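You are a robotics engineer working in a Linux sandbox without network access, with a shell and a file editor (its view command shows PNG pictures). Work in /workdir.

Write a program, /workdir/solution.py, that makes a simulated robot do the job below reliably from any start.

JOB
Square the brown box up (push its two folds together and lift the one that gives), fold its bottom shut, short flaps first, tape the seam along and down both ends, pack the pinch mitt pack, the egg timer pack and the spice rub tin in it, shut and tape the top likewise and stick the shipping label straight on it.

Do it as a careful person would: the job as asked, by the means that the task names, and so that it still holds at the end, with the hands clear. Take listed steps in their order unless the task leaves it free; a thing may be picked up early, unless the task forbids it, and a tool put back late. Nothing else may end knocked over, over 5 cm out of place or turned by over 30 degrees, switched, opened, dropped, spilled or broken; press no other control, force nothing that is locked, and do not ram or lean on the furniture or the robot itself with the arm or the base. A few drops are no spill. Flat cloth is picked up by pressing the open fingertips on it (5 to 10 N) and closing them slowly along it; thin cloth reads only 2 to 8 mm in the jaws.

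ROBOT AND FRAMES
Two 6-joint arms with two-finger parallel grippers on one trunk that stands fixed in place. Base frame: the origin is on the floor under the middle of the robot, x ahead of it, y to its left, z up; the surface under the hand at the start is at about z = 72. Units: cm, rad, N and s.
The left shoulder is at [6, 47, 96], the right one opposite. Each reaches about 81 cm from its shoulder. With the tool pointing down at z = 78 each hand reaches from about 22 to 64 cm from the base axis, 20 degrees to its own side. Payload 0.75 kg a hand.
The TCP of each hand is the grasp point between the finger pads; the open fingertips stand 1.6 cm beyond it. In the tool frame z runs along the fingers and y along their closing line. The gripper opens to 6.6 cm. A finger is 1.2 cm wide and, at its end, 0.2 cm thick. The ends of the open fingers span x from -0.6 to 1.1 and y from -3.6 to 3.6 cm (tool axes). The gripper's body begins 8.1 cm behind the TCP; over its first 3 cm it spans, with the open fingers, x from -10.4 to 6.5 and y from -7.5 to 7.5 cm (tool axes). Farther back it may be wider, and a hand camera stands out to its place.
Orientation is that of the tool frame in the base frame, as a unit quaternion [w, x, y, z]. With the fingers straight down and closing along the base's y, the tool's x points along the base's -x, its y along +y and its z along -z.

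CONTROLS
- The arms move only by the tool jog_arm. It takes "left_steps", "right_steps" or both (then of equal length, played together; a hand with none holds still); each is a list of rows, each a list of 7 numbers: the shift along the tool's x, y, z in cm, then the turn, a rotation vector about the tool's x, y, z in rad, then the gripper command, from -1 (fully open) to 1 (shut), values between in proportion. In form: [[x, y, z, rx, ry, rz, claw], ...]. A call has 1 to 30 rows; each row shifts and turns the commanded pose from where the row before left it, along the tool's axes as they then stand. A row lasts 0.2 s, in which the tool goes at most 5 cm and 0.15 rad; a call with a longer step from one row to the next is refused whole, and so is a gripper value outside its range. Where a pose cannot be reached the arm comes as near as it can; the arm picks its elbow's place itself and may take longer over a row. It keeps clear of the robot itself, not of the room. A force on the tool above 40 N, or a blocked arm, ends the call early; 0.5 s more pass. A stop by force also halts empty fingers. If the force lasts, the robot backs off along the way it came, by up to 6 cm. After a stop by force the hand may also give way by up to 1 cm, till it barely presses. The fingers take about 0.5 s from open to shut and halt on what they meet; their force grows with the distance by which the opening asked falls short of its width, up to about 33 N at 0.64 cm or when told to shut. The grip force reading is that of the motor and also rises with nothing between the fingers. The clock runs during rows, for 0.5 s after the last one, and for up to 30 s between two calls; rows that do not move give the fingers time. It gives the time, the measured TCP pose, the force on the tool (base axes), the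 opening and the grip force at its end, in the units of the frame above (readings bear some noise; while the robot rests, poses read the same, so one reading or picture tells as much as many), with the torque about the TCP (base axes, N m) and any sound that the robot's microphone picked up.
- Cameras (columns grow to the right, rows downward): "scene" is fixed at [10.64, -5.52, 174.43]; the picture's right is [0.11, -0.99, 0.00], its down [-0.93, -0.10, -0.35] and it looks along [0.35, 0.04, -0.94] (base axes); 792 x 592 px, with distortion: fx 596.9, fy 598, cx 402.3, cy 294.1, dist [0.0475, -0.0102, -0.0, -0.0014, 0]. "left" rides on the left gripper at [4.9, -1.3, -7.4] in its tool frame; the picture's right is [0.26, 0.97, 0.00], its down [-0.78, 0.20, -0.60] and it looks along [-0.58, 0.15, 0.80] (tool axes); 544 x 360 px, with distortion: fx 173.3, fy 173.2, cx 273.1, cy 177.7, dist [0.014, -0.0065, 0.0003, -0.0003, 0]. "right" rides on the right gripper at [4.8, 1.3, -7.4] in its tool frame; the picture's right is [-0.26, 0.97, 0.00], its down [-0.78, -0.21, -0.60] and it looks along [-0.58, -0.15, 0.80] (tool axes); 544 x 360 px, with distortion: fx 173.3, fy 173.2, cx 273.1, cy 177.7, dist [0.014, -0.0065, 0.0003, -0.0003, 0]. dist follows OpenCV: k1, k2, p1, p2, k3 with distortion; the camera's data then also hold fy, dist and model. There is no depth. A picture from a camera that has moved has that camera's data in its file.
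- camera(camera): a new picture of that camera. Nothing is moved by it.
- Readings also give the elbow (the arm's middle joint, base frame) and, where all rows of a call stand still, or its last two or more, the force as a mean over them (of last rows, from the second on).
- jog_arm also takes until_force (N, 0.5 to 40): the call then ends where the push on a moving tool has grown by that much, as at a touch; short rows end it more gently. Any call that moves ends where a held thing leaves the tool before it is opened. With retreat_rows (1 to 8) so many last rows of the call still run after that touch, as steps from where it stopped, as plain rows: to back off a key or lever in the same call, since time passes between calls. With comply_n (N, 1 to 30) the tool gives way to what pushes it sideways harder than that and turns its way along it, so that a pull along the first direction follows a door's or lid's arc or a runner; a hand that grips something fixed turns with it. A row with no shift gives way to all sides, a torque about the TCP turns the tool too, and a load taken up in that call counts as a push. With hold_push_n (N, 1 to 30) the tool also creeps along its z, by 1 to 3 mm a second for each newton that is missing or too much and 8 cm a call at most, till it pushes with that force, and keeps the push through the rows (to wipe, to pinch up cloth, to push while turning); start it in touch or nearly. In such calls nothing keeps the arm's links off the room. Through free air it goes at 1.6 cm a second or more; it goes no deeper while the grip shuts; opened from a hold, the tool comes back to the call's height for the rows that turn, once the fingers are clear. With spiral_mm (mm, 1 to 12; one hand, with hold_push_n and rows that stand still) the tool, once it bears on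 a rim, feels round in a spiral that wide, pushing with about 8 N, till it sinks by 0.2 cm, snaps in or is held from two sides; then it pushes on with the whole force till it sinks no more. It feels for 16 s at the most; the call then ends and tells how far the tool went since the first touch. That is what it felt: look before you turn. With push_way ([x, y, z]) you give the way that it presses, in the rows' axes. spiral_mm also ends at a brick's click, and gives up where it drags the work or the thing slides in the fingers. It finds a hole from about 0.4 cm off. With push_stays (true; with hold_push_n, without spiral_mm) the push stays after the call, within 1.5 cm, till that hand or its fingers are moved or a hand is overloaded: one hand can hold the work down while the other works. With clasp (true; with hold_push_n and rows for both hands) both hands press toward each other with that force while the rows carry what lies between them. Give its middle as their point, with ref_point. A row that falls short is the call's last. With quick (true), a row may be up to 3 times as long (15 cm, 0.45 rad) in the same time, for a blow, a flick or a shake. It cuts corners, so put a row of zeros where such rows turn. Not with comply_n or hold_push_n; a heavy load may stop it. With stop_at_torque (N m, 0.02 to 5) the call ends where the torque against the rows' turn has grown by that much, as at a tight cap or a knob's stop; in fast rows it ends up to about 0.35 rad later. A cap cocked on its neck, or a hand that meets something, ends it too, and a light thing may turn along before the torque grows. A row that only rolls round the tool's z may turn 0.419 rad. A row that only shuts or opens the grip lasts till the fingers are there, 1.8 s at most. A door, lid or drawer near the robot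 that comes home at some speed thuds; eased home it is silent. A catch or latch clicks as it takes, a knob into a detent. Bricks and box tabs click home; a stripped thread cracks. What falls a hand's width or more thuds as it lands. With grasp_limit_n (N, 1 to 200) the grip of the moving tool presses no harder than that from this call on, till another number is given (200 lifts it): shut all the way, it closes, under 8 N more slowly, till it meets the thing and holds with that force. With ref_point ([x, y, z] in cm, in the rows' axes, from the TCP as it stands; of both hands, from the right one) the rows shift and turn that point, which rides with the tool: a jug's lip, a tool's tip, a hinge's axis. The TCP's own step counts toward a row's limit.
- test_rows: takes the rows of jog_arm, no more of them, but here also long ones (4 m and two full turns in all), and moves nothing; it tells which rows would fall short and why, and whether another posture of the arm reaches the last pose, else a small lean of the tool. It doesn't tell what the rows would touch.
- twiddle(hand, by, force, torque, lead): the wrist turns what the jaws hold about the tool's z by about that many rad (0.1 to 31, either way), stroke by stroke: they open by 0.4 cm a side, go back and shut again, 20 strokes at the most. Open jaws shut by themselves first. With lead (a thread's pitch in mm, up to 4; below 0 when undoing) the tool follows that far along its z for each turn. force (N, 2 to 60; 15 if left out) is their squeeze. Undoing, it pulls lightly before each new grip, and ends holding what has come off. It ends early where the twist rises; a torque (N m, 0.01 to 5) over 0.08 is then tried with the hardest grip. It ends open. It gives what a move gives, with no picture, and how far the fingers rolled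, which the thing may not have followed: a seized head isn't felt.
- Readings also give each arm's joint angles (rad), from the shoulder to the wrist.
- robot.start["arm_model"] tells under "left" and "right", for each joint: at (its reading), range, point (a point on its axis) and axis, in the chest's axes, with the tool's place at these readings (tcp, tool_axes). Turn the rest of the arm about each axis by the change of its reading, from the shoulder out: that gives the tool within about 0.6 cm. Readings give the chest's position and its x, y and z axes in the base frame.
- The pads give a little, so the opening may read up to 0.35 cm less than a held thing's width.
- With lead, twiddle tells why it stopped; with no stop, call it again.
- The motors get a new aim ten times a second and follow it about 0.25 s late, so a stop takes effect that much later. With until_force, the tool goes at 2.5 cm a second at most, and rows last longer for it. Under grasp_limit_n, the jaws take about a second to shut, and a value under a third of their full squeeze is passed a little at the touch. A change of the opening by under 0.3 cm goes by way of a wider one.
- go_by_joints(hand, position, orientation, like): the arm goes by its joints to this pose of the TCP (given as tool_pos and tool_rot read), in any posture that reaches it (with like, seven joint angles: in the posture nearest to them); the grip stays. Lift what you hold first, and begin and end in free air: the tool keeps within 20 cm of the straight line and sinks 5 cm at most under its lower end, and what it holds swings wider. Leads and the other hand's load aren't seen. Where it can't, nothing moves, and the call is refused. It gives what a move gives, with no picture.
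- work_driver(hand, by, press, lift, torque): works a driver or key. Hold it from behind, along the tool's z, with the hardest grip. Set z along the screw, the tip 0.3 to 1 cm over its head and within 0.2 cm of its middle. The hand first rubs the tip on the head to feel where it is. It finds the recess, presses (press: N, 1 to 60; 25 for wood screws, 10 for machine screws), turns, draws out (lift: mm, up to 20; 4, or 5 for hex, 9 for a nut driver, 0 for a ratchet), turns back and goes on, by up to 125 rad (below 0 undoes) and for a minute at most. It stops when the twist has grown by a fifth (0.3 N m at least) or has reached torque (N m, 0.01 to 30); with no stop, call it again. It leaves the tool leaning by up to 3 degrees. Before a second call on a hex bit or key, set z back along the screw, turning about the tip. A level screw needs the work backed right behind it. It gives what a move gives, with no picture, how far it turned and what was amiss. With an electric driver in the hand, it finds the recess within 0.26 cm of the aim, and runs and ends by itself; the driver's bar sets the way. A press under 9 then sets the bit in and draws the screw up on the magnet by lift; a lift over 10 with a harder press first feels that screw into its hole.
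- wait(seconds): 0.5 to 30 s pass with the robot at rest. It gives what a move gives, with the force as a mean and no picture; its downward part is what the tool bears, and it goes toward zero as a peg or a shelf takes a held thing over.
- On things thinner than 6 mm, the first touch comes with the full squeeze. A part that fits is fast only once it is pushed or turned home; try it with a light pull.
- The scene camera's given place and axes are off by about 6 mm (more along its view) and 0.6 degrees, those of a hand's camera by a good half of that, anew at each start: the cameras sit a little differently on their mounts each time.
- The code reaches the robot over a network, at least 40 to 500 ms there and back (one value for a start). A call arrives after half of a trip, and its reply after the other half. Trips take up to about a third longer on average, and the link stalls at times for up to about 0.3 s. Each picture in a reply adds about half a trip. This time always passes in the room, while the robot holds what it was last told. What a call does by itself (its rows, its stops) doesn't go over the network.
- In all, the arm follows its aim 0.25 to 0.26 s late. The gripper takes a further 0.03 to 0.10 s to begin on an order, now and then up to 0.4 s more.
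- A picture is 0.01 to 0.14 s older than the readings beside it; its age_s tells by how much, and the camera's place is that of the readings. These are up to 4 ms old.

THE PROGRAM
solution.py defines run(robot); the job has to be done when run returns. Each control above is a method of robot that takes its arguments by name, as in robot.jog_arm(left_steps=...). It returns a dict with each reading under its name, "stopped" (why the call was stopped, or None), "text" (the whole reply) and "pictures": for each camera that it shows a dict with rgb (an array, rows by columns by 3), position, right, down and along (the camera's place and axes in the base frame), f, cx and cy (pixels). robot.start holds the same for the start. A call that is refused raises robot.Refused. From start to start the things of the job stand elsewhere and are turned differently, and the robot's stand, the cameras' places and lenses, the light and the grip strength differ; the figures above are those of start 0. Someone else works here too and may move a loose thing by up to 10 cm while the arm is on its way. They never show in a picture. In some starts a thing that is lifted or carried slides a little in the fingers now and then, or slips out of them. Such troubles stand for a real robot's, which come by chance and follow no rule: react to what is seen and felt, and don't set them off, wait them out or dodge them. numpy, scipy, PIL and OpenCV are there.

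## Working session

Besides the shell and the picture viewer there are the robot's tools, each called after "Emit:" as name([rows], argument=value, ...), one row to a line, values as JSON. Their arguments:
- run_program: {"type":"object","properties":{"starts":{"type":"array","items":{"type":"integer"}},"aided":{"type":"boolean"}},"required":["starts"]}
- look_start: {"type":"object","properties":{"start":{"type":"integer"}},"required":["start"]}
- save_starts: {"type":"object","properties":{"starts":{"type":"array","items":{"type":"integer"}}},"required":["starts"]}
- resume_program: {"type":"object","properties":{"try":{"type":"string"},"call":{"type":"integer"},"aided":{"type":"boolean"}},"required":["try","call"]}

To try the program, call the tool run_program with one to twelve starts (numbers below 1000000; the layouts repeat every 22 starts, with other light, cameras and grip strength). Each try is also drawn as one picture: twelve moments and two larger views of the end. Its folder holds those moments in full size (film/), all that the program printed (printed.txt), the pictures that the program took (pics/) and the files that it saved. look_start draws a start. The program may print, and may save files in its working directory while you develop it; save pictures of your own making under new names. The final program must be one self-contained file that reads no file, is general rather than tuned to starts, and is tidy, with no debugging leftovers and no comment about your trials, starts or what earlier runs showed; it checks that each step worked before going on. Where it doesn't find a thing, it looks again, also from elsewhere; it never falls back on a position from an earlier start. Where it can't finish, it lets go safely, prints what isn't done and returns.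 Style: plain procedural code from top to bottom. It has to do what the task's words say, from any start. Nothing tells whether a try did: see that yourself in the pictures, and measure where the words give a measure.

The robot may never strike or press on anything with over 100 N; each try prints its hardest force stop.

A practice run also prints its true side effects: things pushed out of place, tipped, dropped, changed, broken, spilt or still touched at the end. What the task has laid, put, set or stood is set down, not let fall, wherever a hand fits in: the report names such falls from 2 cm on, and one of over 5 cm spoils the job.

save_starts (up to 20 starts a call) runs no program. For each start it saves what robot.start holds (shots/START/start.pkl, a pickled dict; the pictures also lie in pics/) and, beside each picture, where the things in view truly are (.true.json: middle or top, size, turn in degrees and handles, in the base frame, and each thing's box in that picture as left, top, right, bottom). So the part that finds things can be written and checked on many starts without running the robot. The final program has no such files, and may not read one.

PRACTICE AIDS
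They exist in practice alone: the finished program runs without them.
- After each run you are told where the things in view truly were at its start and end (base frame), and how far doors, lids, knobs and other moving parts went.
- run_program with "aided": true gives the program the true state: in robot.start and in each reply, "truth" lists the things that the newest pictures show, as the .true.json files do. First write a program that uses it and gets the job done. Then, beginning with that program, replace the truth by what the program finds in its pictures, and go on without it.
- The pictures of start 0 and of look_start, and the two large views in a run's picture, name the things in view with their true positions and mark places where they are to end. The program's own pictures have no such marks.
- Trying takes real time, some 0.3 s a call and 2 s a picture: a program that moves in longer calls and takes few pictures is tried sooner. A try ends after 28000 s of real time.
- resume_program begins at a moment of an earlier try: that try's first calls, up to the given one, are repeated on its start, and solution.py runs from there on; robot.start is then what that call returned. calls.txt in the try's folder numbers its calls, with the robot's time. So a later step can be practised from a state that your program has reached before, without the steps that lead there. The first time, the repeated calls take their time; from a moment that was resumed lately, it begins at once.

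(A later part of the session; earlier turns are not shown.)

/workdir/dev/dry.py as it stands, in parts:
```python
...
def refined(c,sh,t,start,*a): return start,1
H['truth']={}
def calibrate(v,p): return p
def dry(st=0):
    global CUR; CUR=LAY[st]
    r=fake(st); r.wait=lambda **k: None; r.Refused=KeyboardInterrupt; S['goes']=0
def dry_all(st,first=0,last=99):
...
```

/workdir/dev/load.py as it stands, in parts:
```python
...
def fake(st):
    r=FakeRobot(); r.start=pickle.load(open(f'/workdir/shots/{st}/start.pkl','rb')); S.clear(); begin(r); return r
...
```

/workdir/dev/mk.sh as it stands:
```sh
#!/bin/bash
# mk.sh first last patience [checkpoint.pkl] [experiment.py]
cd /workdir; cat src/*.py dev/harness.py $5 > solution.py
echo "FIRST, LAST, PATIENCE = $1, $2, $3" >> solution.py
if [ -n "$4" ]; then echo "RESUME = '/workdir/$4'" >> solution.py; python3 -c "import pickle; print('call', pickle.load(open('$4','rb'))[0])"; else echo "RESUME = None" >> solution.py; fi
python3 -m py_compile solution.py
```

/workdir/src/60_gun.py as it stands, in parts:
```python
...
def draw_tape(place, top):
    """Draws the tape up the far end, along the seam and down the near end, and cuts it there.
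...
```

```bash
cd /workdir && cat src/20_move.py
```

```text
# ---------------------------------------------------------------- motion

def begin(robot):
    S.update({'put back': {}}, robot=robot, reading=robot.start, grip={}, aim={}, sent={}, held={}, weight={}, rips=0,
             drift={hand: np.zeros(6) for hand in HANDS}, bias={hand: np.zeros(6) for hand in HANDS},
             error={'left': np.zeros(18), 'right': np.zeros(18), 'scene': np.zeros(6)},
             room={'table': [block((60, 0, TABLE - 10), (200, 300, 20))], 'bench': [block((0, 0, 73), (39, 130, 21))],
                   'leaflet': [block((76, -20, 85), (30, 70, 28))]})
    for hand in HANDS:
        take_stock(hand)
        S['grip'][hand] = 6.6


def read_pose(hand):
    w, x, y, z = S['reading'][hand + '_tool_rot']
    return V(*S['reading'][hand + '_tool_pos']), Rotation.from_quat([x, y, z, w]).as_matrix()


def joints(hand):
    """The measured joint angles, refined by the finer reading of the tool's pose."""
    q = np.delete(S['reading'][hand + '_joint angles'], 2)
    fine = nearest_posture(hand, *read_pose(hand), q)
    return fine if fine is not None and np.abs(fine - q).max() < 0.03 else q


def pose(hand):
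    return true_pose(hand, joints(hand))


def aim(hand):
    return true_pose(hand, S['aim'][hand])


def tip(hand, y=0.0):
    p, R = pose(hand)
    return p + R @ V(0.25, y, 1.6)


def gap(hand):
    return S['reading'][hand + '_finger_gap']


def force(hand):
    return V(*S['reading'].get(hand + '_mean force', S['reading'][hand + '_ft_force']))


def between(a, b, share):
    return a[0] + (b[0] - a[0]) * share, a[1] @ rot(rotvec(a[1].T @ b[1]) * share)


def follow(hand, tools, q):
    """Joint angles along a run of tool poses, or None where the arm cannot keep to it."""
    path = []
    for tool in tools:
        new = joints_for(hand, tool, q)
        if not allowed(new) or np.abs(new - q).max() > 0.9:
            return None
        path.append(new)
        q = new
    return path


def straight(start, ways, step, twist):
    """Rows along straight lines through each hand's waypoints; the hands pass their waypoints together."""
    rows, last = {hand: [] for hand in ways}, dict(start)
    for i in range(max(len(way) for way in ways.values())):
        goal = {hand: way[min(i, len(way) - 1)] for hand, way in ways.items()}
        n = max(max(np.linalg.norm(goal[h][0] - last[h][0]) / step,
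                    np.linalg.norm(rotvec(last[h][1].T @ goal[h][1])) / twist) for h in ways)
        n = max(1, int(np.ceil(n - 1e-6)))
        for hand in ways:
            rows[hand] += [between(last[hand], goal[hand], k / n) for k in range(1, n + 1)]
        last = goal
    return rows


def give(hand, q, point, push):
    """How far the joints give way when a point (in tool axes) pushes with this force."""
    def place(q):
        p, R = forward(hand, q)
        return p + R @ point

    return V(*[(place(q + 1e-3 * e) - place(q)) @ push for e in np.eye(6)]) * 10 / STIFFNESS


def pressing(hand, tool, point, push):
    """The pose to aim at so that the tool rests at a pose while a point of it pushes with this force."""
    q = joints_for(hand, tool, S['aim'][hand])
    if q is None:
        raise Trouble('a place is out of the %s hand\'s reach' % hand)
    return true_pose(hand, q + give(hand, q, tool[1].T @ (point - tool[0]), push))


def order_for(hand, q, drift):
    """The pose to command so that the soft joints come to rest at q, against their weight and friction."""
    def energy(q):
        elbow, wrist, p = arm_points(hand, q)[:3]
        return (0.43 * elbow[2] + 0.24 * wrist[2] + 0.26 * p[2]) / 30

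    sag = V(0, 1, 0.88, 1, 1, 0) * V(*[energy(q) - energy(q + 1e-3 * e) for e in np.eye(6)]) / 1e-3
    friction = V(0.1, 0.14 + 0.62 * abs(sag[1]), 0.38, 0.15, 0.16, 0.12)
    load = give(hand, q, *S['weight'][hand]) if hand in S['weight'] else 0
    return forward(hand, q + S['bias'][hand] + load + np.radians(friction * drift - sag))


def take_stock(hand, push=np.zeros(3)):
    """Takes the hand to be aimed where it is, while its fingertips push with this force."""
    S['aim'][hand], S['bias'][hand] = joints(hand), give(hand, joints(hand), V(0, 0, 1.6), push)
    S['sent'][hand] = order_for(hand, S['aim'][hand], S['drift'][hand])


def orders_along(hand, path):
    """The poses to command along a joint path, and the way that each joint last moved."""
    orders, last, drift = [], S['aim'][hand], S['drift'][hand]
    for q in path:
        drift = np.clip(drift + (q - last) / 0.002, -1, 1)
        orders.append((order_for(hand, q, drift), drift))
        last = q
    return orders


def play(paths, rest=1, **options):
    """Runs joint paths as rows of jog_arm. Returns why it stopped early, or None."""
    count = max(len(path) for path in paths.values()) + rest
    paths = {hand: list(path) + [path[-1]] * (count - len(path)) for hand, path in paths.items()}
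    orders = {hand: orders_along(hand, path) for hand, path in paths.items()}
    plan, last = [], S['sent']
    for i in range(count):
        goal = {hand: orders[hand][i][0] for hand in paths}
        parts = straight(last, {hand: [goal[hand]] for hand in paths}, 4.95, 0.149)
        plan += [(i, dict(zip(parts, part))) for part in zip(*parts.values())]
        last = goal
    size = int(np.ceil(len(plan) / np.ceil(len(plan) / 30)))
    for first in range(0, len(plan), size):
        part, rows = plan[first:first + size], {}
        lines = {hand: [S['sent'][hand]] + [goal[hand] for _, goal in part] for hand in paths}
        for hand, line in lines.items():
            claw = float(np.clip(1 - S['grip'][hand] / 3.3, -1, 1))
            rows[hand + '_steps'] = [[*map(float, R0.T @ (p - p0)), *map(float, rotvec(R0.T @ R)), claw]
                                     for (p0, R0), (p, R) in zip(line, line[1:])]
        S['reading'] = S['robot'].jog_arm(**rows, **options)
        S['rips'] += sum(line.count('rip') for line in S['reading']['text'].splitlines() if line.startswith('heard'))
        stopped = S['reading']['stopped']
        if 'out of reach' in S['reading']['text']:
            stopped = stopped or 'fell short'
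        for hand, line in lines.items():
            if stopped:
                S['drift'][hand] = np.zeros(6)
                take_stock(hand)
            else:
                S['sent'][hand], S['drift'][hand] = line[-1], orders[hand][part[-1][0]][1]
                S['aim'][hand] = nearest_posture(hand, *forward(hand, paths[hand][part[-1][0]]), joints(hand))
        if stopped:
            return stopped
    return None


def move(left=None, right=None, step=3.0, twist=0.12, grips=None, rest=1, **options):
    """Moves one hand or both along straight lines to a tool pose, or through a list of them."""
    S['grip'].update(grips or {})
    ways = {hand: way if isinstance(way, list) else [way]
            for hand, way in (('left', left), ('right', right)) if way is not None}
    for hand in grips or {}:
        ways.setdefault(hand, [aim(hand)])
    rows = straight({hand: aim(hand) for hand in ways}, ways, step, twist)
    paths = {hand: follow(hand, rows[hand], S['aim'][hand]) for hand in ways}
    for hand in ways:
        if paths[hand] is None:
            raise Trouble('the %s hand cannot follow its way' % hand)
    stopped = play(paths, rest, **options)
    if stopped and not options:
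        raise Trouble('a move was stopped: %s' % stopped)
    return stopped


def set_grip(hand, opening, rest=3, **options):
    S['grip'][hand] = opening
    return play({hand: [S['aim'][hand]]}, rest, **options)


def joint_line(hand, start, goal):
    """Evenly spaced joint angles from start to goal, no row longer than jog_arm takes."""
    fine = [forward(hand, start + (goal - start) * k / 12) for k in range(13)]
    need = max(max(np.linalg.norm(b[0] - a[0]) / 4.2, np.linalg.norm(rotvec(a[1].T @ b[1])) / 0.135)
               for a, b in zip(fine, fine[1:]))
    n = int(max(12 * need, np.abs(goal - start).max() / 0.2)) + 1
    return [start + (goal - start) * k / n for k in range(1, n + 1)]


def run_joints(hand, path):
    """Runs one hand's joint path; a stretch where the wrist is nearly straight is left to go_by_joints."""
    bends = np.abs([q[4] for q in path])
    straight_wrist = np.flatnonzero(bends < 0.3)
    if not len(straight_wrist):
        return play({hand: path})
    first = straight_wrist[0]
    last = min([i for i in range(first, len(path)) if bends[i] >= 0.3] + [len(path) - 1])
    stopped = play({hand: path[:first] or [S['aim'][hand]]}, rest=0)
    if stopped:
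        return stopped
    (p, R), drift = orders_along(hand, path[first:last + 1])[-1]
    S['reading'] = S['robot'].go_by_joints(hand=hand, position=p.tolist(), like=np.insert(path[last], 2, 0).tolist(),
                                           orientation=np.roll(Rotation.from_matrix(R).as_quat(), 1).tolist())
    S['aim'][hand], S['sent'][hand], S['drift'][hand] = path[last], (p, R), drift
    if S['reading']['stopped']:
        take_stock(hand)
        return S['reading']['stopped']
    return run_joints(hand, path[last + 1:]) if path[last + 1:] else None


def settle(*hands, within=0.2, tries=2):
    """Takes up what is left of the lag of hands that touch nothing."""
    goals = {hand: aim(hand) for hand in hands}
    for _ in range(tries):
        off = [hand for hand, (p, R) in goals.items()
               if np.linalg.norm(p - pose(hand)[0]) > within or np.linalg.norm(rotvec(R @ pose(hand)[1].T)) > 0.015]
        for hand in off:
            take_stock(hand)
        if not off:
            return
        move(**{hand: goals[hand] for hand in off}, step=1.5)


def bear_up(*hands, gain=0.8, reach=3.3):
    """Commands each hand farther on by what its load has held it back, up to a reach that limits the force."""
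    for hand in hands:
        q = S['aim'][hand]
        bias = S['bias'][hand] + gain * (q - joints(hand))
        arm = np.linalg.norm((aim(hand)[0] - shoulder(hand))[:2])
        most = V(reach / arm, 0.0, 0.0, 0.02, 0.0, 0.02)
        S['bias'][hand] = np.clip(bias, -most, most)


def relax(*hands):
    for hand in hands:
        S['bias'][hand] = np.zeros(6)


def forget_load(hand):
    for record in ('held', 'weight', 'put back'):
        S[record].pop(hand, None)


def check_grip(hand, what, least, most):
    if not least < gap(hand) < most:
        raise Trouble('the %s is not properly in the %s hand' % (what, hand))


def touch(hand, by, newtons=6.0, step=0.4):
    """Shifts a hand slowly until it meets something. Tells whether it did."""
    return move(**{hand: shifted(aim(hand), by)}, step=step, until_force=newtons) is not None
```

```bash
cd /workdir && cat dev/t51.py dev/load.py | head -90; sed -n 1,200p src/70_label.py
```

```text
exec(open('/workdir/dev/dry.py').read())
for st in map(int,sys.argv[1:]): dry_all(st)
import glob,pickle,json,sys,time
for f in sorted(glob.glob('/workdir/src/*.py')): exec(compile(open(f).read(),f,'exec'))
np.set_printoptions(precision=2, suppress=True, linewidth=170)
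def TT(st):
    T={}
    for s in (st,(st+22)%44):
        if s>39: continue
        for c in ('left','right','scene'):
            for t in json.load(open(f'/workdir/shots/{s}/pics/000_{c}.true.json'))['things']: T.setdefault(t['name'],t)
    return T
class FakeRobot: pass
def fake(st):
    r=FakeRobot(); r.start=pickle.load(open(f'/workdir/shots/{st}/start.pkl','rb')); S.clear(); begin(r); return r
def shot(path):
    pic,T,rd,err,se=pickle.load(open(path,'rb'))
    if isinstance(se,dict): S.update(se); pic['rgb']=cv2.imread(path[:-3]+'png')[:,:,::-1].copy()
    S.update(reading=rd,error=err)
    if 'scene' not in err: err['scene']=se if se is not None else np.zeros(6)
    return prepared(path.split('_')[-1][:-4],pic),T
def rectify(cam,origin,a,b,ar,br,k=30):
    u,v=np.meshgrid(np.arange(ar[0],ar[1],1/k),np.arange(br[1],br[0],-1/k))
    im=cv2.remap(cam['rgb'],*[np.ascontiguousarray(x) for x in np.moveaxis(project(cam,origin+u[...,None]*a+v[...,None]*b).astype(np.float32),-1,0)],cv2.INTER_CUBIC)[:,:,::-1].copy()
    for x in range(int(np.ceil(ar[0])),int(ar[1])+1):
        for y in range(int(np.ceil(br[0])),int(br[1])+1):
            cv2.circle(im,(int((x-ar[0])*k),int((br[1]-y)*k)),2 if x%5==0 and y%5==0 else 1,(255,255,0) if x%5==0 or y%5==0 else (0,200,0),-1)
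        if x%5==0: cv2.putText(im,str(x),(int((x-ar[0])*k),12),0,0.45,(255,0,0))
    for y in range(int(np.ceil(br[0])),int(br[1])+1):
        if y%5==0: cv2.putText(im,str(y),(0,int((br[1]-y)*k)),0,0.45,(255,0,0))
    return im
def note(*a): pass
def told(*a): pass
def true_flat(T):
    if 'brown box' in T: b=T['brown box']; return V(*b['centre'][:2],np.radians(b['yaw']))
    scene=prepared('scene',S['robot'].start['pictures']['scene'])
    return fit_edges([scene], flat_shape, search_flat(scene), (3, 3, 0.1), card_mask, (12, 8, 5, 3, 2))[0]
def true_room(T):
    for n in SIZES:
        t=T[n]; note_thing(n,V(*t['centre'][:2],np.radians(t['yaw']),72.4))
    if 'prize tray' in T:
        t=T['prize tray']; S['room']['tray']=[block(t['centre'],t['size'],rz(np.radians(t['yaw'])))]
    t=T['shipping label']; h=np.radians(t['yaw']+90); S['room']['feeder']=[block(V(*t['centre'])+rz(h)[:,0]*2.6-UP*3.8,(11.8,12,7.5),rz(h))]
    if 'red tape gun' in T: t = T['red tape gun']; note_gun(V(*t['centre'][:2], np.radians(t['yaw'])))
    t=T.get('box leaflet')
    if t: S['room']['leaflet']=[block(t['centre'],t['size'],rz(np.radians(t['yaw'])))]
    else: del S['room']['leaflet']
def RUN(st): return sorted(glob.glob(f'/workdir/runs/*_start{st}/truth.pk'))[-1][:-9]
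def TR(st): return pickle.load(open(RUN(st)+'/truth.pk','rb'))
HAVE=sorted({int(f.split('start')[1].split('/')[0]) for f in glob.glob('/workdir/runs/*/truth.pk')})
def overlay(cam,shape,tone,size=260,pad=1.25):
    P,Tg,O,seen=shape; use=seen(cam)&((P-cam['position'])@cam['along']>2); px=project(cam,P)
    tgt,nrm,good,free=find_edges(cam,P,Tg,O,2,tone(cam).astype(np.float32),cam['free'])
    hit=good&(np.abs(((px-tgt)*nrm).sum(1))<1)
    q=np.clip(px[use],0,cam['rgb'].shape[1::-1]) if use.any() else V((0,0),(100,100)); c=(q.max(0)+q.min(0))/2; k=size/max((q.max(0)-q.min(0)).max()*pad,30)
    im=cam['rgb'][:,:,::-1].copy(); im[cam['free']<0.5]//=2
    im=cv2.warpAffine(im,V((k,0,size/2-k*c[0]),(0,k,size/2-k*c[1])),(size,size),flags=cv2.INTER_CUBIC)
    for p,h,f in zip(px[use],hit[use],free[use]): cv2.circle(im,((p-c)*k+size/2).astype(int).tolist(),1,(0,255,0) if h else (255,0,255) if f else (255,128,0),-1)
    return im
def sheet(ims,cols):
    ims=ims+[0*ims[0]]*(-len(ims)%cols)
    cv2.imwrite('/workdir/view/v.png',np.vstack([np.hstack(ims[i:i+cols]) for i in range(0,len(ims),cols)]))


# ---------------------------------------------------------------- the label

def label_grasp(point, heading, style):
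    """The tool pose that pinches the near end of a label at a point, one finger above it and one below."""
    swing, side = style
    return at_tip(point, rz(heading) @ ry(np.radians(22)) @ frame(rz(np.radians(swing))[:, 0], UP * side))


def peeling_way(place, style):
    R, middle = standing(place, LABEL_HEIGHT)
    pinch = label_grasp(middle - R[:, 0] * 4.3, place[2], style)
    return [shifted(pinch, -pinch[1][:, 2] * 5)] + [shifted(pinch, UP * up - R[:, 0] * back) for back, up in ((0, 0), (3, 1), (7, 3), (14, 8))]


def label_spot(side):
    """The middle of the label on the right (-1) or the left (1) flap."""
    middle, _, across = box_axes(S['box'])
    return middle + across * side * 3.9 + UP * (RIMS['upright'] + 0.1)


def laying_way(spot, heading, style):
    """Tool poses that lower the label's held end while its far end rests on the box."""
    along = rz(heading)[:, 0]
    return [label_grasp(spot + along * (5.7 - np.sqrt(10.2 ** 2 - h * h)) + UP * h, heading, style) for h in (7, 6, 5, 4, 3, 2, 1, 0.6)]


def take_label():
    """Pinches the label's free end with the left hand and peels it off the feeder."""
    def before(place):
        note_label(place)
        styles = [(swing, side) for swing in (-30, -38, -45, -20, -53) for side in (1, -1)]

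        def way(style):
            return peeling_way(place, style) + laying_way(label_spot(0), S['box'][2], style)

        S['label style'], q = choose('left', way, styles, ['label', 'box'], 2.6)
        return q, 2.6

    park('right')
    seen = look_for('label', 'left', find_label, S['label'], 12)
    way = peeling_way(hover_over('label', 'left', before, find_label, seen), S['label style'])
    move(left=way[1], step=0.8)
    settle('left')
    set_grip('left', 0)
    move(left=way[2:4], step=0.5)
    move(left=way[4], step=1)
    del S['room']['label']
    state('peeled', 'left', 'scene')


def stick_label():
    """Lays the label along the box and presses it on with the right hand."""
    _, along, across = box_axes(S['box'])
    side = -1 if ease('left', laying_way(label_spot(-1), S['box'][2], S['label style']))[0] > 0.3 else 1
    spot = label_spot(side)
    way = laying_way(spot, S['box'][2] + np.radians(2), S['label style'])
    move(left=way[0], step=2)
    settle('left')
    checkpoint('labelover')
    watch('right', spot + UP * 3, 20, -90)
    state('over', 'left', 'scene')

    def dab(ahead, height):
        return at_tip(spot + along * ahead + UP * height, frame(leaning(across, 25), along))

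    move(left=way[1:], step=0.4)
    travel('right', dab(2.5, 5), 2.4)
    settle('right')
    press_down('right', dab(2.5, 0), 7)
    set_grip('left', 1.0)
    move(left=shifted(aim('left'), -along * 4 + UP * 0.8), step=0.3)
    move(left=shifted(aim('left'), -along * 2 + across * 8 + UP * 6), step=1)
    park('left')
    for last, ahead in ((2.5, 0), (0, -3.4), (-3.4, 3.4)):
        move(right=[dab(last, 2), dab(ahead, 2)], step=1)
        press_down('right', dab(ahead, 0), 7)
    move(right=dab(3.4, 8), step=1)
    watch('right', spot, 18, -90)
    state('stuck', 'scene')
    told('label', V(*spot[:2], S['box'][2]))
```

```bash
cd /workdir && python3 - <<'E'
s=open('dev/dry.py').read()
s=s.replace("H['truth']={}\n","H['truth']={}\n_dt=draw_tape\ndef draw_tape(p,t): _dt(p,t); return {1,2,3}\n_begin=begin\n")
s=s.replace("r=fake(st);","r=fake(st); r.start.setdefault('right_wrist_torque',[0,0,0]);")
open('dev/dry.py','w').write(s)
E
timeout 300 python3 dev/t51.py 3 9 2>&1 | cut -c1-600; dev/mk.sh 0 17 3
```

```text
3 6s 2:B0.7>1.0(42,-10,-78) | 3:P1.0(38,-10,-88) | 5:P1.0(39.5,-14,3) | 9:P1.2(38,-22,0) | 10:R0.6 | 11:R0.5 | 12:R0.6 | 13:P1.0(38,-15,-88) | 14:P0.9(40.5,-14,3)
9 7s 2:B0.7>1.0(38,-17,-90) | 3:P1.0(38,-15,-88) | 5:P1.0(39.5,-14,3) | 8:l0.3 | 9:P1.2(38,-27,0) | 10:R0.7 | 11:R0.5 | 12:R0.6 | 13:P1.0(38,-15,-88) | 14:P0.9(40.5,-14,3)
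```

Emit:
run_program(starts=[3,6,9,10,13,20], aided=true)

```text
start 3: the program ran to its end; ended at 1924 s after 799 calls; force stops 0; side effects: none; picture: runs/082_start3/film.png
truly, at the start (base frame, cm): brown box middle [39.9, -10.8, 72.2], turned -73.0 degrees; pinch mitt pack middle [47.4, 15.0, 74.4], turned 37.0 degrees; brown box inside top [35.6, -12.2, 80.3], turned -73.0 degrees; egg timer pack middle [41.5, 21.8, 74.2], turned 41.0 degrees; spice rub tin middle [35.5, 28.8, 74.4], turned 41.0 degrees; shipping label middle [66.6, 18.4, 79.5], turned -83.0 degrees; brown box left bottom flap middle [30.3, -9.6, 72.8], turned to 0.0 degrees (shut 90.0, open 0.0); prize tray middle [41.5, 21.8, 72.4], turned 41.0 degrees; brown box left wall middle [38.7, -7.0, 72.8], turned to 2.0 degrees (shut 90.0, open 0.0); brown box front bottom flap middle [31.2, -13.6, 72.2], turned to 0.0 degrees (shut 90.0, open 0.0); brown box left top flap middle [47.0, -4.4, 72.8], turned to 0.0 degrees (shut 90.0, open 0.0); brown box front top flap middle [48.6, -8.1, 72.2], turned to 0.0 degrees (shut 90.0, open 0.0); brown box back bottom flap middle [35.9, -28.8, 73.1], turned to 0.0 degrees (shut 90.0, open 0.0); brown box back wall middle [44.7, -26.1, 73.1], turned to 178.0 degrees (shut 90.0, open 0.0); brown box back top flap middle [53.4, -23.4, 73.1], turned to 0.0 degrees (shut 90.0, open 0.0); brown box right bottom flap middle [37.5, -32.5, 72.5], turned to -0.0 degrees (shut 90.0, open 0.0)
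truly, at the end (base frame, cm): brown box middle [42.0, -22.5, 77.2], turned -179.0 degrees; shipping label middle [42.5, -18.6, 82.5], turned -88.0 degrees; brown box front top flap middle [41.9, -18.4, 82.3], turned to 90.3 degrees (shut 90.0, open 0.0); brown box right top flap middle [33.3, -14.3, 81.9], turned to 90.2 degrees (shut 90.0, open 0.0); brown box right wall middle [29.3, -14.6, 77.2], turned to 87.6 degrees (shut 90.0, open 0.0); brown box back top flap middle [41.0, -10.2, 82.3], turned to 90.1 degrees (shut 90.0, open 0.0); prize tray middle [41.5, 21.8, 72.4], turned 41.0 degrees; red tape gun middle [43.2, -49.6, 74.9], turned -7.0 degrees; brown box front bottom flap middle [41.9, -18.4, 72.2], turned to 90.0 degrees (shut 90.0, open 0.0); brown box back wall middle [40.9, -6.1, 77.2], turned to 92.4 degrees (shut 90.0, open 0.0); brown box left wall middle [53.6, -14.0, 77.2], turned to 87.6 degrees (shut 90.0, open 0.0)
truly, parts that move: brown box left bottom flap turns from 90 (shut) to 0 (open) degrees: 0 at the start, 0 to 154.7 on the way, 90.5 at the end; brown box left wall turns from 90 (shut) to 0 (open) degrees: 2 at the start, 2 to 135 on the way, 87.6 at the end; brown box front bottom flap turns from 90 (shut) to 0 (open) degrees: 0 at the start, -2 to 90.4 on the way, 90 at the end; brown box left top flap turns from 90 (shut) to 0 (open) degrees: 0 at the start, 0 to 151.7 on the way, 92.2 at the end; brown box front top flap turns from 90 (shut) to 0 (open) degrees: 0 at the start, -2.5 to 90.3 on the way, 90.3 at the end; brown box back bottom flap turns from 90 (shut) to 0 (open) degrees: 0 at the start, -6.6 to 90.4 on the way, 90 at the end; brown box back wall turns from 90 (shut) to 0 (open) degrees: 178 at the start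, 45 to 178 on the way, 92.4 at the end; brown box back top flap turns from 90 (shut) to 0 (open) degrees: 0 at the start, -1.1 to 90.3 on the way, 90.1 at the end
Trouble: the box did not open
Trouble: a short flap still stands
The box is packed, taped and labelled.

start 6: the program ran to its end; ended at 829 s after 337 calls; force stops 1, the hardest at 47 N; side effects: none; picture: runs/082_start6/film.png
truly, at the start (base frame, cm): brown box middle [41.3, -8.5, 72.2], turned -90.0 degrees; pinch mitt pack middle [52.5, 29.0, 74.4], turned 77.0 degrees; brown box inside top [36.8, -8.5, 80.3], turned -90.0 degrees; egg timer pack middle [43.6, 30.5, 74.2], turned 81.0 degrees; spice rub tin middle [34.5, 32.0, 74.4], turned 81.0 degrees; shipping label middle [64.7, 21.0, 79.5], turned -90.0 degrees; brown box left bottom flap middle [32.6, -4.5, 72.8], turned to 0.0 degrees (shut 90.0, open 0.0); brown box front bottom flap middle [32.2, -8.5, 72.2], turned to 0.0 degrees (shut 90.0, open 0.0); brown box left wall middle [41.3, -4.5, 72.8], turned to 2.0 degrees (shut 90.0, open 0.0); prize tray middle [43.6, 30.5, 72.4], turned 81.0 degrees; brown box back bottom flap middle [32.2, -24.5, 73.1], turned to 0.0 degrees (shut 90.0, open 0.0); brown box left top flap middle [50.0, -4.5, 72.8], turned to 0.0 degrees (shut 90.0, open 0.0); brown box front top flap middle [50.4, -8.5, 72.2], turned to 0.0 degrees (shut 90.0, open 0.0); label feeder middle [67.3, 21.0, 75.7], turned -90.0 degrees; brown box back wall middle [41.3, -24.5, 73.1], turned to 178.0 degrees (shut 90.0, open 0.0); brown box back top flap middle [50.4, -24.5, 73.1], turned to 0.0 degrees (shut 90.0, open 0.0)
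truly, at the end (base frame, cm): brown box middle [31.6, -18.8, 85.1], turned 7.0 degrees; pinch mitt pack middle [52.5, 29.0, 74.4], turned 77.0 degrees; brown box inside top [30.6, -10.7, 89.6], turned 7.0 degrees; egg timer pack middle [43.6, 30.5, 74.2], turned 81.0 degrees; spice rub tin middle [34.5, 32.0, 74.4], turned 81.0 degrees; shipping label middle [64.7, 21.0, 79.5], turned -90.0 degrees; brown box front bottom flap middle [31.2, -15.6, 92.7], turned to 53.2 degrees (shut 90.0, open 0.0); brown box left bottom flap middle [22.9, -11.9, 89.5], turned to 93.9 degrees (shut 90.0, open 0.0); brown box right bottom flap middle [38.9, -9.5, 89.7], turned to 91.6 degrees (shut 90.0, open 0.0); brown box back bottom flap middle [30.6, -5.7, 92.7], turned to 53.2 degrees (shut 90.0, open 0.0); red tape gun middle [37.3, -37.2, 74.7], turned 13.0 degrees; brown box left wall middle [18.8, -12.2, 85.1], turned to 87.6 degrees (shut 90.0, open 0.0); brown box front top flap middle [31.6, -18.9, 76.0], turned to -1.1 degrees (shut 90.0, open 0.0); brown box right wall middle [43.0, -9.1, 85.1], turned to 87.6 degrees (shut 90.0, open 0.0); prize tray middle [43.6, 30.5, 72.4], turned 81.0 degrees; brown box back wall middle [30.2, -2.5, 85.1], turned to 92.4 degrees (shut 90.0, open 0.0)
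truly, parts that move: brown box left bottom flap turns from 90 (shut) to 0 (open) degrees: 0 at the start, 0 to 154.2 on the way, 93.9 at the end; brown box front bottom flap turns from 90 (shut) to 0 (open) degrees: 0 at the start, -2 to 90.4 on the way, 53.2 at the end; brown box left wall turns from 90 (shut) to 0 (open) degrees: 2 at the start, 2 to 135 on the way, 87.6 at the end; brown box back bottom flap turns from 90 (shut) to 0 (open) degrees: 0 at the start, -8.3 to 90.6 on the way, 53.2 at the end; brown box left top flap turns from 90 (shut) to 0 (open) degrees: 0 at the start, 0 to 0.3 on the way, 0.3 at the end; brown box front top flap turns from 90 (shut) to 0 (open) degrees: 0 at the start, -1.1 to 5.1 on the way, -1.1 at the end; brown box back wall turns from 90 (shut) to 0 (open) degrees: 178 at the start, 45 to 178 on the way, 92.4 at the end; brown box back top flap turns from 90 (shut) to 0 (open) degrees: 0 at the start, -0.7 to 2.2 on the way, 1.9 at the end
Trouble: a move was stopped: stopped in row 4 (right hand): the arm was blocked; the commanded pose is now the measured one
Trouble: a move was stopped: stopped in row 17 (right hand): the force on the tool passed its limit at 47 N (the readings are from after the stop); the commanded pose is now the measured one
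Trouble: the tape gun is not where the hand expects it
Trouble: the tape gun is not where the hand expects it
Not done: tape the bottom; turn the box on its end; stand the box upright; make room for packing; pack the spice rub tin; pack the egg timer pack; pack the pinch mitt pack; fold the short top flaps; fold the long top flaps; tape the top; peel the label off; stick the label on

start 9: the program ran to its end; ended at 634 s after 314 calls; force stops 5, the hardest at 40 N; side effects: none; picture: runs/082_start9/film.png
truly, at the start (base frame, cm): brown box middle [39.0, -17.0, 72.2], turned -82.0 degrees; pinch mitt pack middle [43.5, 6.1, 74.4], turned -8.0 degrees; brown box inside top [34.6, -17.6, 80.3], turned -82.0 degrees; egg timer pack middle [44.1, 15.0, 74.2], turned -4.0 degrees; spice rub tin middle [44.8, 24.2, 74.4], turned -4.0 degrees; shipping label middle [63.0, 12.7, 79.5], turned -72.0 degrees; brown box left wall middle [38.5, -13.0, 72.8], turned to 2.0 degrees (shut 90.0, open 0.0); brown box left bottom flap middle [29.8, -14.3, 72.8], turned to 0.0 degrees (shut 90.0, open 0.0); brown box front bottom flap middle [30.0, -18.3, 72.2], turned to 0.0 degrees (shut 90.0, open 0.0); brown box left top flap middle [47.1, -11.7, 72.8], turned to 0.0 degrees (shut 90.0, open 0.0); brown box front top flap middle [48.1, -15.6, 72.2], turned to 0.0 degrees (shut 90.0, open 0.0); prize tray middle [44.1, 15.0, 72.4], turned -4.0 degrees; brown box back wall middle [41.4, -32.8, 73.1], turned to 178.0 degrees (shut 90.0, open 0.0); brown box back bottom flap middle [32.3, -34.1, 73.1], turned to 0.0 degrees (shut 90.0, open 0.0); brown box back top flap middle [50.4, -31.5, 73.1], turned to 0.0 degrees (shut 90.0, open 0.0);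 label feeder middle [65.5, 13.5, 75.7], turned -72.0 degrees
truly, at the end (base frame, cm): brown box middle [40.1, -21.7, 85.1], turned 2.0 degrees; pinch mitt pack middle [43.5, 6.1, 74.4], turned -8.0 degrees; egg timer pack middle [44.1, 15.0, 74.2], turned -4.0 degrees; spice rub tin middle [44.8, 24.2, 74.4], turned -4.0 degrees; shipping label middle [63.0, 12.7, 79.5], turned -72.0 degrees; brown box front bottom flap middle [40.0, -18.5, 92.7], turned to 52.3 degrees (shut 90.0, open 0.0); brown box left bottom flap middle [31.9, -13.8, 89.9], turned to 88.3 degrees (shut 90.0, open 0.0); brown box left wall middle [27.8, -13.9, 85.1], turned to 88.6 degrees (shut 90.0, open 0.0); brown box back bottom flap middle [40.1, -8.5, 92.8], turned to 51.4 degrees (shut 90.0, open 0.0); brown box right bottom flap middle [48.1, -13.2, 89.7], turned to 91.4 degrees (shut 90.0, open 0.0); brown box front top flap middle [40.1, -21.6, 76.0], turned to 0.8 degrees (shut 90.0, open 0.0); brown box left top flap middle [27.8, -13.9, 76.4], turned to 0.0 degrees (shut 90.0, open 0.0); brown box back wall middle [40.0, -5.3, 85.1], turned to 91.4 degrees (shut 90.0, open 0.0); prize tray middle [44.1, 15.0, 72.4], turned -4.0 degrees; brown box back top flap middle [40.0, -5.4, 76.0], turned to 1.6 degrees (shut 90.0, open 0.0)
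truly, parts that move: brown box left wall turns from 90 (shut) to 0 (open) degrees: 2 at the start, 2 to 135 on the way, 88.6 at the end; brown box left bottom flap turns from 90 (shut) to 0 (open) degrees: 0 at the start, 0 to 143 on the way, 88.3 at the end; brown box front bottom flap turns from 90 (shut) to 0 (open) degrees: 0 at the start, -0.2 to 90.3 on the way, 52.3 at the end; brown box left top flap turns from 90 (shut) to 0 (open) degrees: 0 at the start, 0 to 0 on the way, 0 at the end; brown box front top flap turns from 90 (shut) to 0 (open) degrees: 0 at the start, -0.7 to 4.7 on the way, 0.8 at the end; brown box back wall turns from 90 (shut) to 0 (open) degrees: 178 at the start, 45 to 178 on the way, 91.4 at the end; brown box back bottom flap turns from 90 (shut) to 0 (open) degrees: 0 at the start, -7.6 to 90.3 on the way, 51.4 at the end; brown box back top flap turns from 90 (shut) to 0 (open) degrees: 0 at the start, -0.4 to 3 on the way, 1.6 at the end
Trouble: a move was stopped: stopped in row 4 (right hand): the force on the tool passed its limit at 40 N (the readings are from after the stop); the commanded pose is now the measured one
Trouble: the right hand was stopped on its way
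Trouble: the right hand was stopped on its way
Trouble: the tape gun is not to be seen
Trouble: the tape gun is not to be seen
Trouble: the tape gun is not to be seen
Not done: tape the bottom; turn the box on its end; stand the box upright; make room for packing; pack the spice rub tin; pack the egg timer pack; pack the pinch mitt pack; fold the short top flaps; fold the long top flaps; tape the top; peel the label off; stick the label on

start 10: the program ran to its end; ended at 719 s after 301 calls; force stops 0; side effects: parcel left top is still touched; picture: runs/082_start10/film.png
truly, at the start (base frame, cm): brown box middle [31.2, -16.4, 72.2], turned -64.0 degrees; pinch mitt pack middle [45.2, 24.9, 74.4], turned 136.0 degrees; brown box inside top [27.2, -18.3, 80.3], turned -64.0 degrees; egg timer pack middle [39.4, 18.0, 74.2], turned 140.0 degrees; spice rub tin middle [33.4, 11.0, 74.4], turned 140.0 degrees; shipping label middle [61.3, 15.7, 79.5], turned -102.0 degrees; brown box front top flap middle [39.5, -12.4, 72.2], turned to 0.0 degrees (shut 90.0, open 0.0); brown box left top flap middle [37.4, -9.0, 72.8], turned to 0.0 degrees (shut 90.0, open 0.0); brown box left wall middle [29.5, -12.8, 72.8], turned to 2.0 degrees (shut 90.0, open 0.0); brown box back top flap middle [46.4, -26.9, 73.1], turned to 0.0 degrees (shut 90.0, open 0.0); brown box back wall middle [38.1, -30.8, 73.1], turned to 178.0 degrees (shut 90.0, open 0.0); brown box left bottom flap middle [21.6, -16.5, 72.8], turned to 0.0 degrees (shut 90.0, open 0.0); brown box front bottom flap middle [23.0, -20.3, 72.2], turned to 0.0 degrees (shut 90.0, open 0.0); brown box back bottom flap middle [29.9, -34.7, 73.1], turned to 0.0 degrees (shut 90.0,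 open 0.0); box leaflet middle [67.7, -15.8, 85.3], turned -92.0 degrees; prize tray middle [39.4, 18.0, 72.4], turned 140.0 degrees
truly, at the end (base frame, cm): brown box middle [30.9, -18.0, 91.4], turned -25.0 degrees; pinch mitt pack middle [45.2, 24.9, 74.4], turned 136.0 degrees; brown box inside top [34.9, -9.6, 91.2], turned -25.0 degrees; egg timer pack middle [39.4, 18.0, 74.2], turned 140.0 degrees; spice rub tin middle [33.4, 11.0, 74.4], turned 140.0 degrees; shipping label middle [61.3, 15.7, 79.5], turned -102.0 degrees; brown box front bottom flap middle [33.7, -12.1, 96.3], turned to 53.0 degrees (shut 90.0, open 0.0); brown box front top flap middle [29.0, -22.0, 83.5], turned to 1.3 degrees (shut 90.0, open 0.0); brown box right bottom flap middle [42.3, -13.0, 91.3], turned to 90.8 degrees (shut 90.0, open 0.0); brown box right wall middle [45.0, -16.8, 87.3], turned to 89.3 degrees (shut 90.0, open 0.0); brown box right top flap middle [43.1, -20.8, 79.8], turned to 0.0 degrees (shut 90.0, open 0.0); brown box left bottom flap middle [27.6, -6.1, 91.3], turned to 91.4 degrees (shut 90.0, open 0.0); brown box back bottom flap middle [37.5, -4.4, 91.4], turned to 52.4 degrees (shut 90.0, open 0.0); brown box left wall middle [23.0, -6.4, 87.3], turned to 89.3 degrees (shut 90.0, open 0.0); brown box left top flap middle [21.2, -10.4, 79.8], turned to 1.8 degrees (shut 90.0, open 0.0); brown box back wall middle [37.1, -5.2, 83.3], turned to 90.7 degrees (shut 90.0, open 0.0)
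truly, parts that move: brown box front top flap turns from 90 (shut) to 0 (open) degrees: 0 at the start, 0 to 5.1 on the way, 1.3 at the end; brown box left top flap turns from 90 (shut) to 0 (open) degrees: 0 at the start, 0 to 2 on the way, 1.8 at the end; brown box left wall turns from 90 (shut) to 0 (open) degrees: 2 at the start, 2 to 135 on the way, 89.3 at the end; brown box back top flap turns from 90 (shut) to 0 (open) degrees: 0 at the start, 0 to 3.2 on the way, 3.2 at the end; brown box back wall turns from 90 (shut) to 0 (open) degrees: 178 at the start, 45 to 178 on the way, 90.7 at the end; brown box left bottom flap turns from 90 (shut) to 0 (open) degrees: 0 at the start, 0 to 151 on the way, 91.4 at the end; brown box front bottom flap turns from 90 (shut) to 0 (open) degrees: 0 at the start, -1.6 to 90.3 on the way, 53 at the end; brown box back bottom flap turns from 90 (shut) to 0 (open) degrees: 0 at the start, -7.9 to 90.3 on the way, 52.4 at the end
Trouble: a move was stopped: stopped in row 3 (left hand): the arm was blocked (hand on something outside); the commanded pose is now the measured one
Trouble: the box is not to be seen as it should stand
Trouble: the box is not to be seen as it should stand
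Not done: tape the bottom; turn the box on its end; stand the box upright; make room for packing; pack the spice rub tin; pack the egg timer pack; pack the pinch mitt pack; fold the short top flaps; fold the long top flaps; tape the top; peel the label off; stick the label on

start 13: the program ran to its end; ended at 819 s after 367 calls; force stops 0; side effects: none; picture: runs/082_start13/film.png
truly, at the start (base frame, cm): brown box middle [44.0, -11.8, 72.2], turned -112.0 degrees; pinch mitt pack middle [33.4, 18.0, 74.4], turned -101.0 degrees; brown box inside top [39.9, -10.1, 80.3], turned -112.0 degrees; egg timer pack middle [42.3, 16.8, 74.2], turned -98.0 degrees; spice rub tin middle [51.5, 15.5, 74.4], turned -98.0 degrees; shipping label middle [65.9, 12.0, 79.5], turned -74.0 degrees; brown box back bottom flap middle [29.5, -23.1, 73.1], turned to 0.1 degrees (shut 90.0, open 0.0); brown box front bottom flap middle [35.6, -8.3, 72.2], turned to -0.0 degrees (shut 90.0, open 0.0); prize tray middle [42.3, 16.8, 72.4], turned -98.0 degrees; brown box left bottom flap middle [37.4, -4.8, 72.8], turned to 0.1 degrees (shut 90.0, open 0.0); brown box back wall middle [37.9, -26.6, 73.1], turned to 178.0 degrees (shut 90.0, open 0.0); brown box left wall middle [45.5, -8.1, 72.8], turned to 2.0 degrees (shut 90.0, open 0.0); brown box back top flap middle [46.4, -30.1, 73.1], turned to 0.1 degrees (shut 90.0, open 0.0); brown box front top flap middle [52.5, -15.3, 72.2], turned to -0.0 degrees (shut 90.0, open 0.0); brown box left top flap middle [53.6, -11.4, 72.8], turned to 0.1 degrees (shut 90.0, open 0.0); label feeder middle [68.3, 12.8, 75.7], turned -74.0 degrees
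truly, at the end (base frame, cm): brown box middle [31.6, -17.3, 85.1], turned 7.0 degrees; pinch mitt pack middle [33.4, 18.0, 74.4], turned -101.0 degrees; brown box inside top [30.6, -9.2, 89.6], turned 7.0 degrees; egg timer pack middle [42.3, 16.8, 74.2], turned -98.0 degrees; spice rub tin middle [51.5, 15.5, 74.4], turned -98.0 degrees; shipping label middle [65.9, 12.0, 79.5], turned -74.0 degrees; brown box front bottom flap middle [31.2, -14.1, 92.7], turned to 53.0 degrees (shut 90.0, open 0.0); brown box left bottom flap middle [22.9, -10.2, 89.8], turned to 89.7 degrees (shut 90.0, open 0.0); brown box right bottom flap middle [39.0, -8.1, 89.7], turned to 91.9 degrees (shut 90.0, open 0.0); brown box back bottom flap middle [30.7, -4.2, 92.7], turned to 52.9 degrees (shut 90.0, open 0.0); brown box left wall middle [18.8, -10.5, 85.1], turned to 87.6 degrees (shut 90.0, open 0.0); brown box front top flap middle [31.5, -17.2, 76.0], turned to 0.9 degrees (shut 90.0, open 0.0); brown box right wall middle [43.1, -7.7, 85.1], turned to 87.6 degrees (shut 90.0, open 0.0); brown box left top flap middle [18.9, -10.5, 76.4], turned to 1.2 degrees (shut 90.0, open 0.0); brown box back wall middle [30.3, -1.0, 85.1], turned to 92.4 degrees (shut 90.0, open 0.0); prize tray middle [42.3, 16.8, 72.4], turned -98.0 degrees
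truly, parts that move: brown box back bottom flap turns from 90 (shut) to 0 (open) degrees: 0.1 at the start, -3.9 to 90.4 on the way, 52.9 at the end; brown box front bottom flap turns from 90 (shut) to 0 (open) degrees: -0 at the start, -2.7 to 90.3 on the way, 53 at the end; brown box left bottom flap turns from 90 (shut) to 0 (open) degrees: 0.1 at the start, 0.1 to 148 on the way, 89.7 at the end; brown box back wall turns from 90 (shut) to 0 (open) degrees: 178 at the start, 45 to 178 on the way, 92.4 at the end; brown box left wall turns from 90 (shut) to 0 (open) degrees: 2 at the start, 2 to 135 on the way, 87.6 at the end; brown box back top flap turns from 90 (shut) to 0 (open) degrees: 0.1 at the start, -0.4 to 11.4 on the way, 1.3 at the end; brown box front top flap turns from 90 (shut) to 0 (open) degrees: -0 at the start, -0 to 3.9 on the way, 0.9 at the end; brown box left top flap turns from 90 (shut) to 0 (open) degrees: 0.1 at the start, 0 to 1.2 on the way, 1.2 at the end
Trouble: a move was stopped: stopped in row 5 (right hand): the arm was blocked; the commanded pose is now the measured one
Trouble: a place is out of the right hand's reach
Trouble: a place is out of the right hand's reach
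Not done: tape the bottom; turn the box on its end; stand the box upright; make room for packing; pack the spice rub tin; pack the egg timer pack; pack the pinch mitt pack; fold the short top flaps; fold the long top flaps; tape the top; peel the label off; stick the label on

start 20: the program ran to its end; ended at 868 s after 395 calls; force stops 0; side effects: none; picture: runs/082_start20/film.png
truly, at the start (base frame, cm): brown box middle [28.3, -30.8, 72.2], turned -68.0 degrees; pinch mitt pack middle [36.7, 0.6, 74.4], turned 11.0 degrees; brown box inside top [24.1, -32.5, 80.3], turned -68.0 degrees; egg timer pack middle [34.5, 9.3, 74.2], turned 14.0 degrees; spice rub tin middle [32.2, 18.2, 74.4], turned 14.0 degrees; shipping label middle [53.8, 2.1, 79.5], turned -79.0 degrees; brown box left top flap middle [34.9, -23.9, 72.8], turned to 0.0 degrees (shut 90.0, open 0.0); brown box front top flap middle [36.8, -27.5, 72.2], turned to 0.0 degrees (shut 90.0, open 0.0); brown box left wall middle [26.8, -27.1, 72.8], turned to 2.0 degrees (shut 90.0, open 0.0); prize tray middle [34.5, 9.3, 72.4], turned 14.0 degrees; brown box back top flap middle [42.7, -42.3, 73.1], turned to 0.0 degrees (shut 90.0, open 0.0); brown box left bottom flap middle [18.7, -30.3, 72.8], turned to 0.0 degrees (shut 90.0, open 0.0); brown box back wall middle [34.2, -45.7, 73.1], turned to 178.0 degrees (shut 90.0, open 0.0); label feeder middle [56.3, 2.6, 75.7], turned -79.0 degrees; brown box front bottom flap middle [19.8, -34.2, 72.2], turned to 0.0 degrees (shut 90.0, open 0.0); brown box back bottom flap middle [25.7, -49.1, 73.1], turned to 0.0 degrees (shut 90.0, open 0.0)
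truly, at the end (base frame, cm): brown box middle [32.2, -10.2, 91.2], turned 11.0 degrees; pinch mitt pack middle [36.9, 1.7, 74.4], turned 1.0 degrees; egg timer pack middle [34.5, 9.3, 74.2], turned 14.0 degrees; spice rub tin middle [32.2, 18.2, 74.4], turned 14.0 degrees; shipping label middle [53.8, 2.1, 79.5], turned -79.0 degrees; brown box front top flap middle [33.9, -19.0, 89.2], turned to 0.5 degrees (shut 90.0, open 0.0); brown box left top flap middle [22.0, -19.0, 80.8], turned to 1.2 degrees (shut 90.0, open 0.0); brown box left wall middle [20.3, -10.7, 82.8], turned to 89.4 degrees (shut 90.0, open 0.0); brown box right top flap middle [45.8, -14.5, 81.8], turned to 0.1 degrees (shut 90.0, open 0.0); brown box front bottom flap middle [30.6, -1.9, 90.3], turned to 43.2 degrees (shut 90.0, open 0.0); brown box left bottom flap middle [23.3, -5.3, 84.0], turned to 87.0 degrees (shut 90.0, open 0.0); brown box back top flap middle [34.0, -15.3, 73.4], turned to 1.8 degrees (shut 90.0, open 0.0); brown box right wall middle [44.2, -6.1, 83.7], turned to 89.4 degrees (shut 90.0, open 0.0); prize tray middle [34.5, 9.3, 72.4], turned 14.0 degrees; brown box back bottom flap middle [30.8, 0.0, 80.1], turned to 51.8 degrees (shut 90.0, open 0.0); red tape gun middle [33.1, -66.1, 74.9], turned 5.0 degrees
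truly, parts that move: brown box left top flap turns from 90 (shut) to 0 (open) degrees: 0 at the start, 0 to 3.8 on the way, 1.2 at the end; brown box front top flap turns from 90 (shut) to 0 (open) degrees: 0 at the start, -0.9 to 3.9 on the way, 0.5 at the end; brown box left wall turns from 90 (shut) to 0 (open) degrees: 2 at the start, 2 to 133 on the way, 89.4 at the end; brown box back top flap turns from 90 (shut) to 0 (open) degrees: 0 at the start, 0 to 1.8 on the way, 1.8 at the end; brown box left bottom flap turns from 90 (shut) to 0 (open) degrees: 0 at the start, 0 to 142.9 on the way, 87 at the end; brown box back wall turns from 90 (shut) to 0 (open) degrees: 178 at the start, 47 to 178 on the way, 90.6 at the end; brown box front bottom flap turns from 90 (shut) to 0 (open) degrees: 0 at the start, -0.6 to 90.3 on the way, 43.2 at the end; brown box back bottom flap turns from 90 (shut) to 0 (open) degrees: 0 at the start, -6.4 to 90.3 on the way, 51.8 at the end
Trouble: a move was stopped: stopped in row 3 (right hand): the arm was blocked; the commanded pose is now the measured one
Trouble: the box is not to be seen as it should stand
Trouble: the box is not to be seen as it should stand
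Not done: tape the bottom; turn the box on its end; stand the box upright; make room for packing; pack the spice rub tin; pack the egg timer pack; pack the pinch mitt pack; fold the short top flaps; fold the long top flaps; tape the top; peel the label off; stick the label on
```

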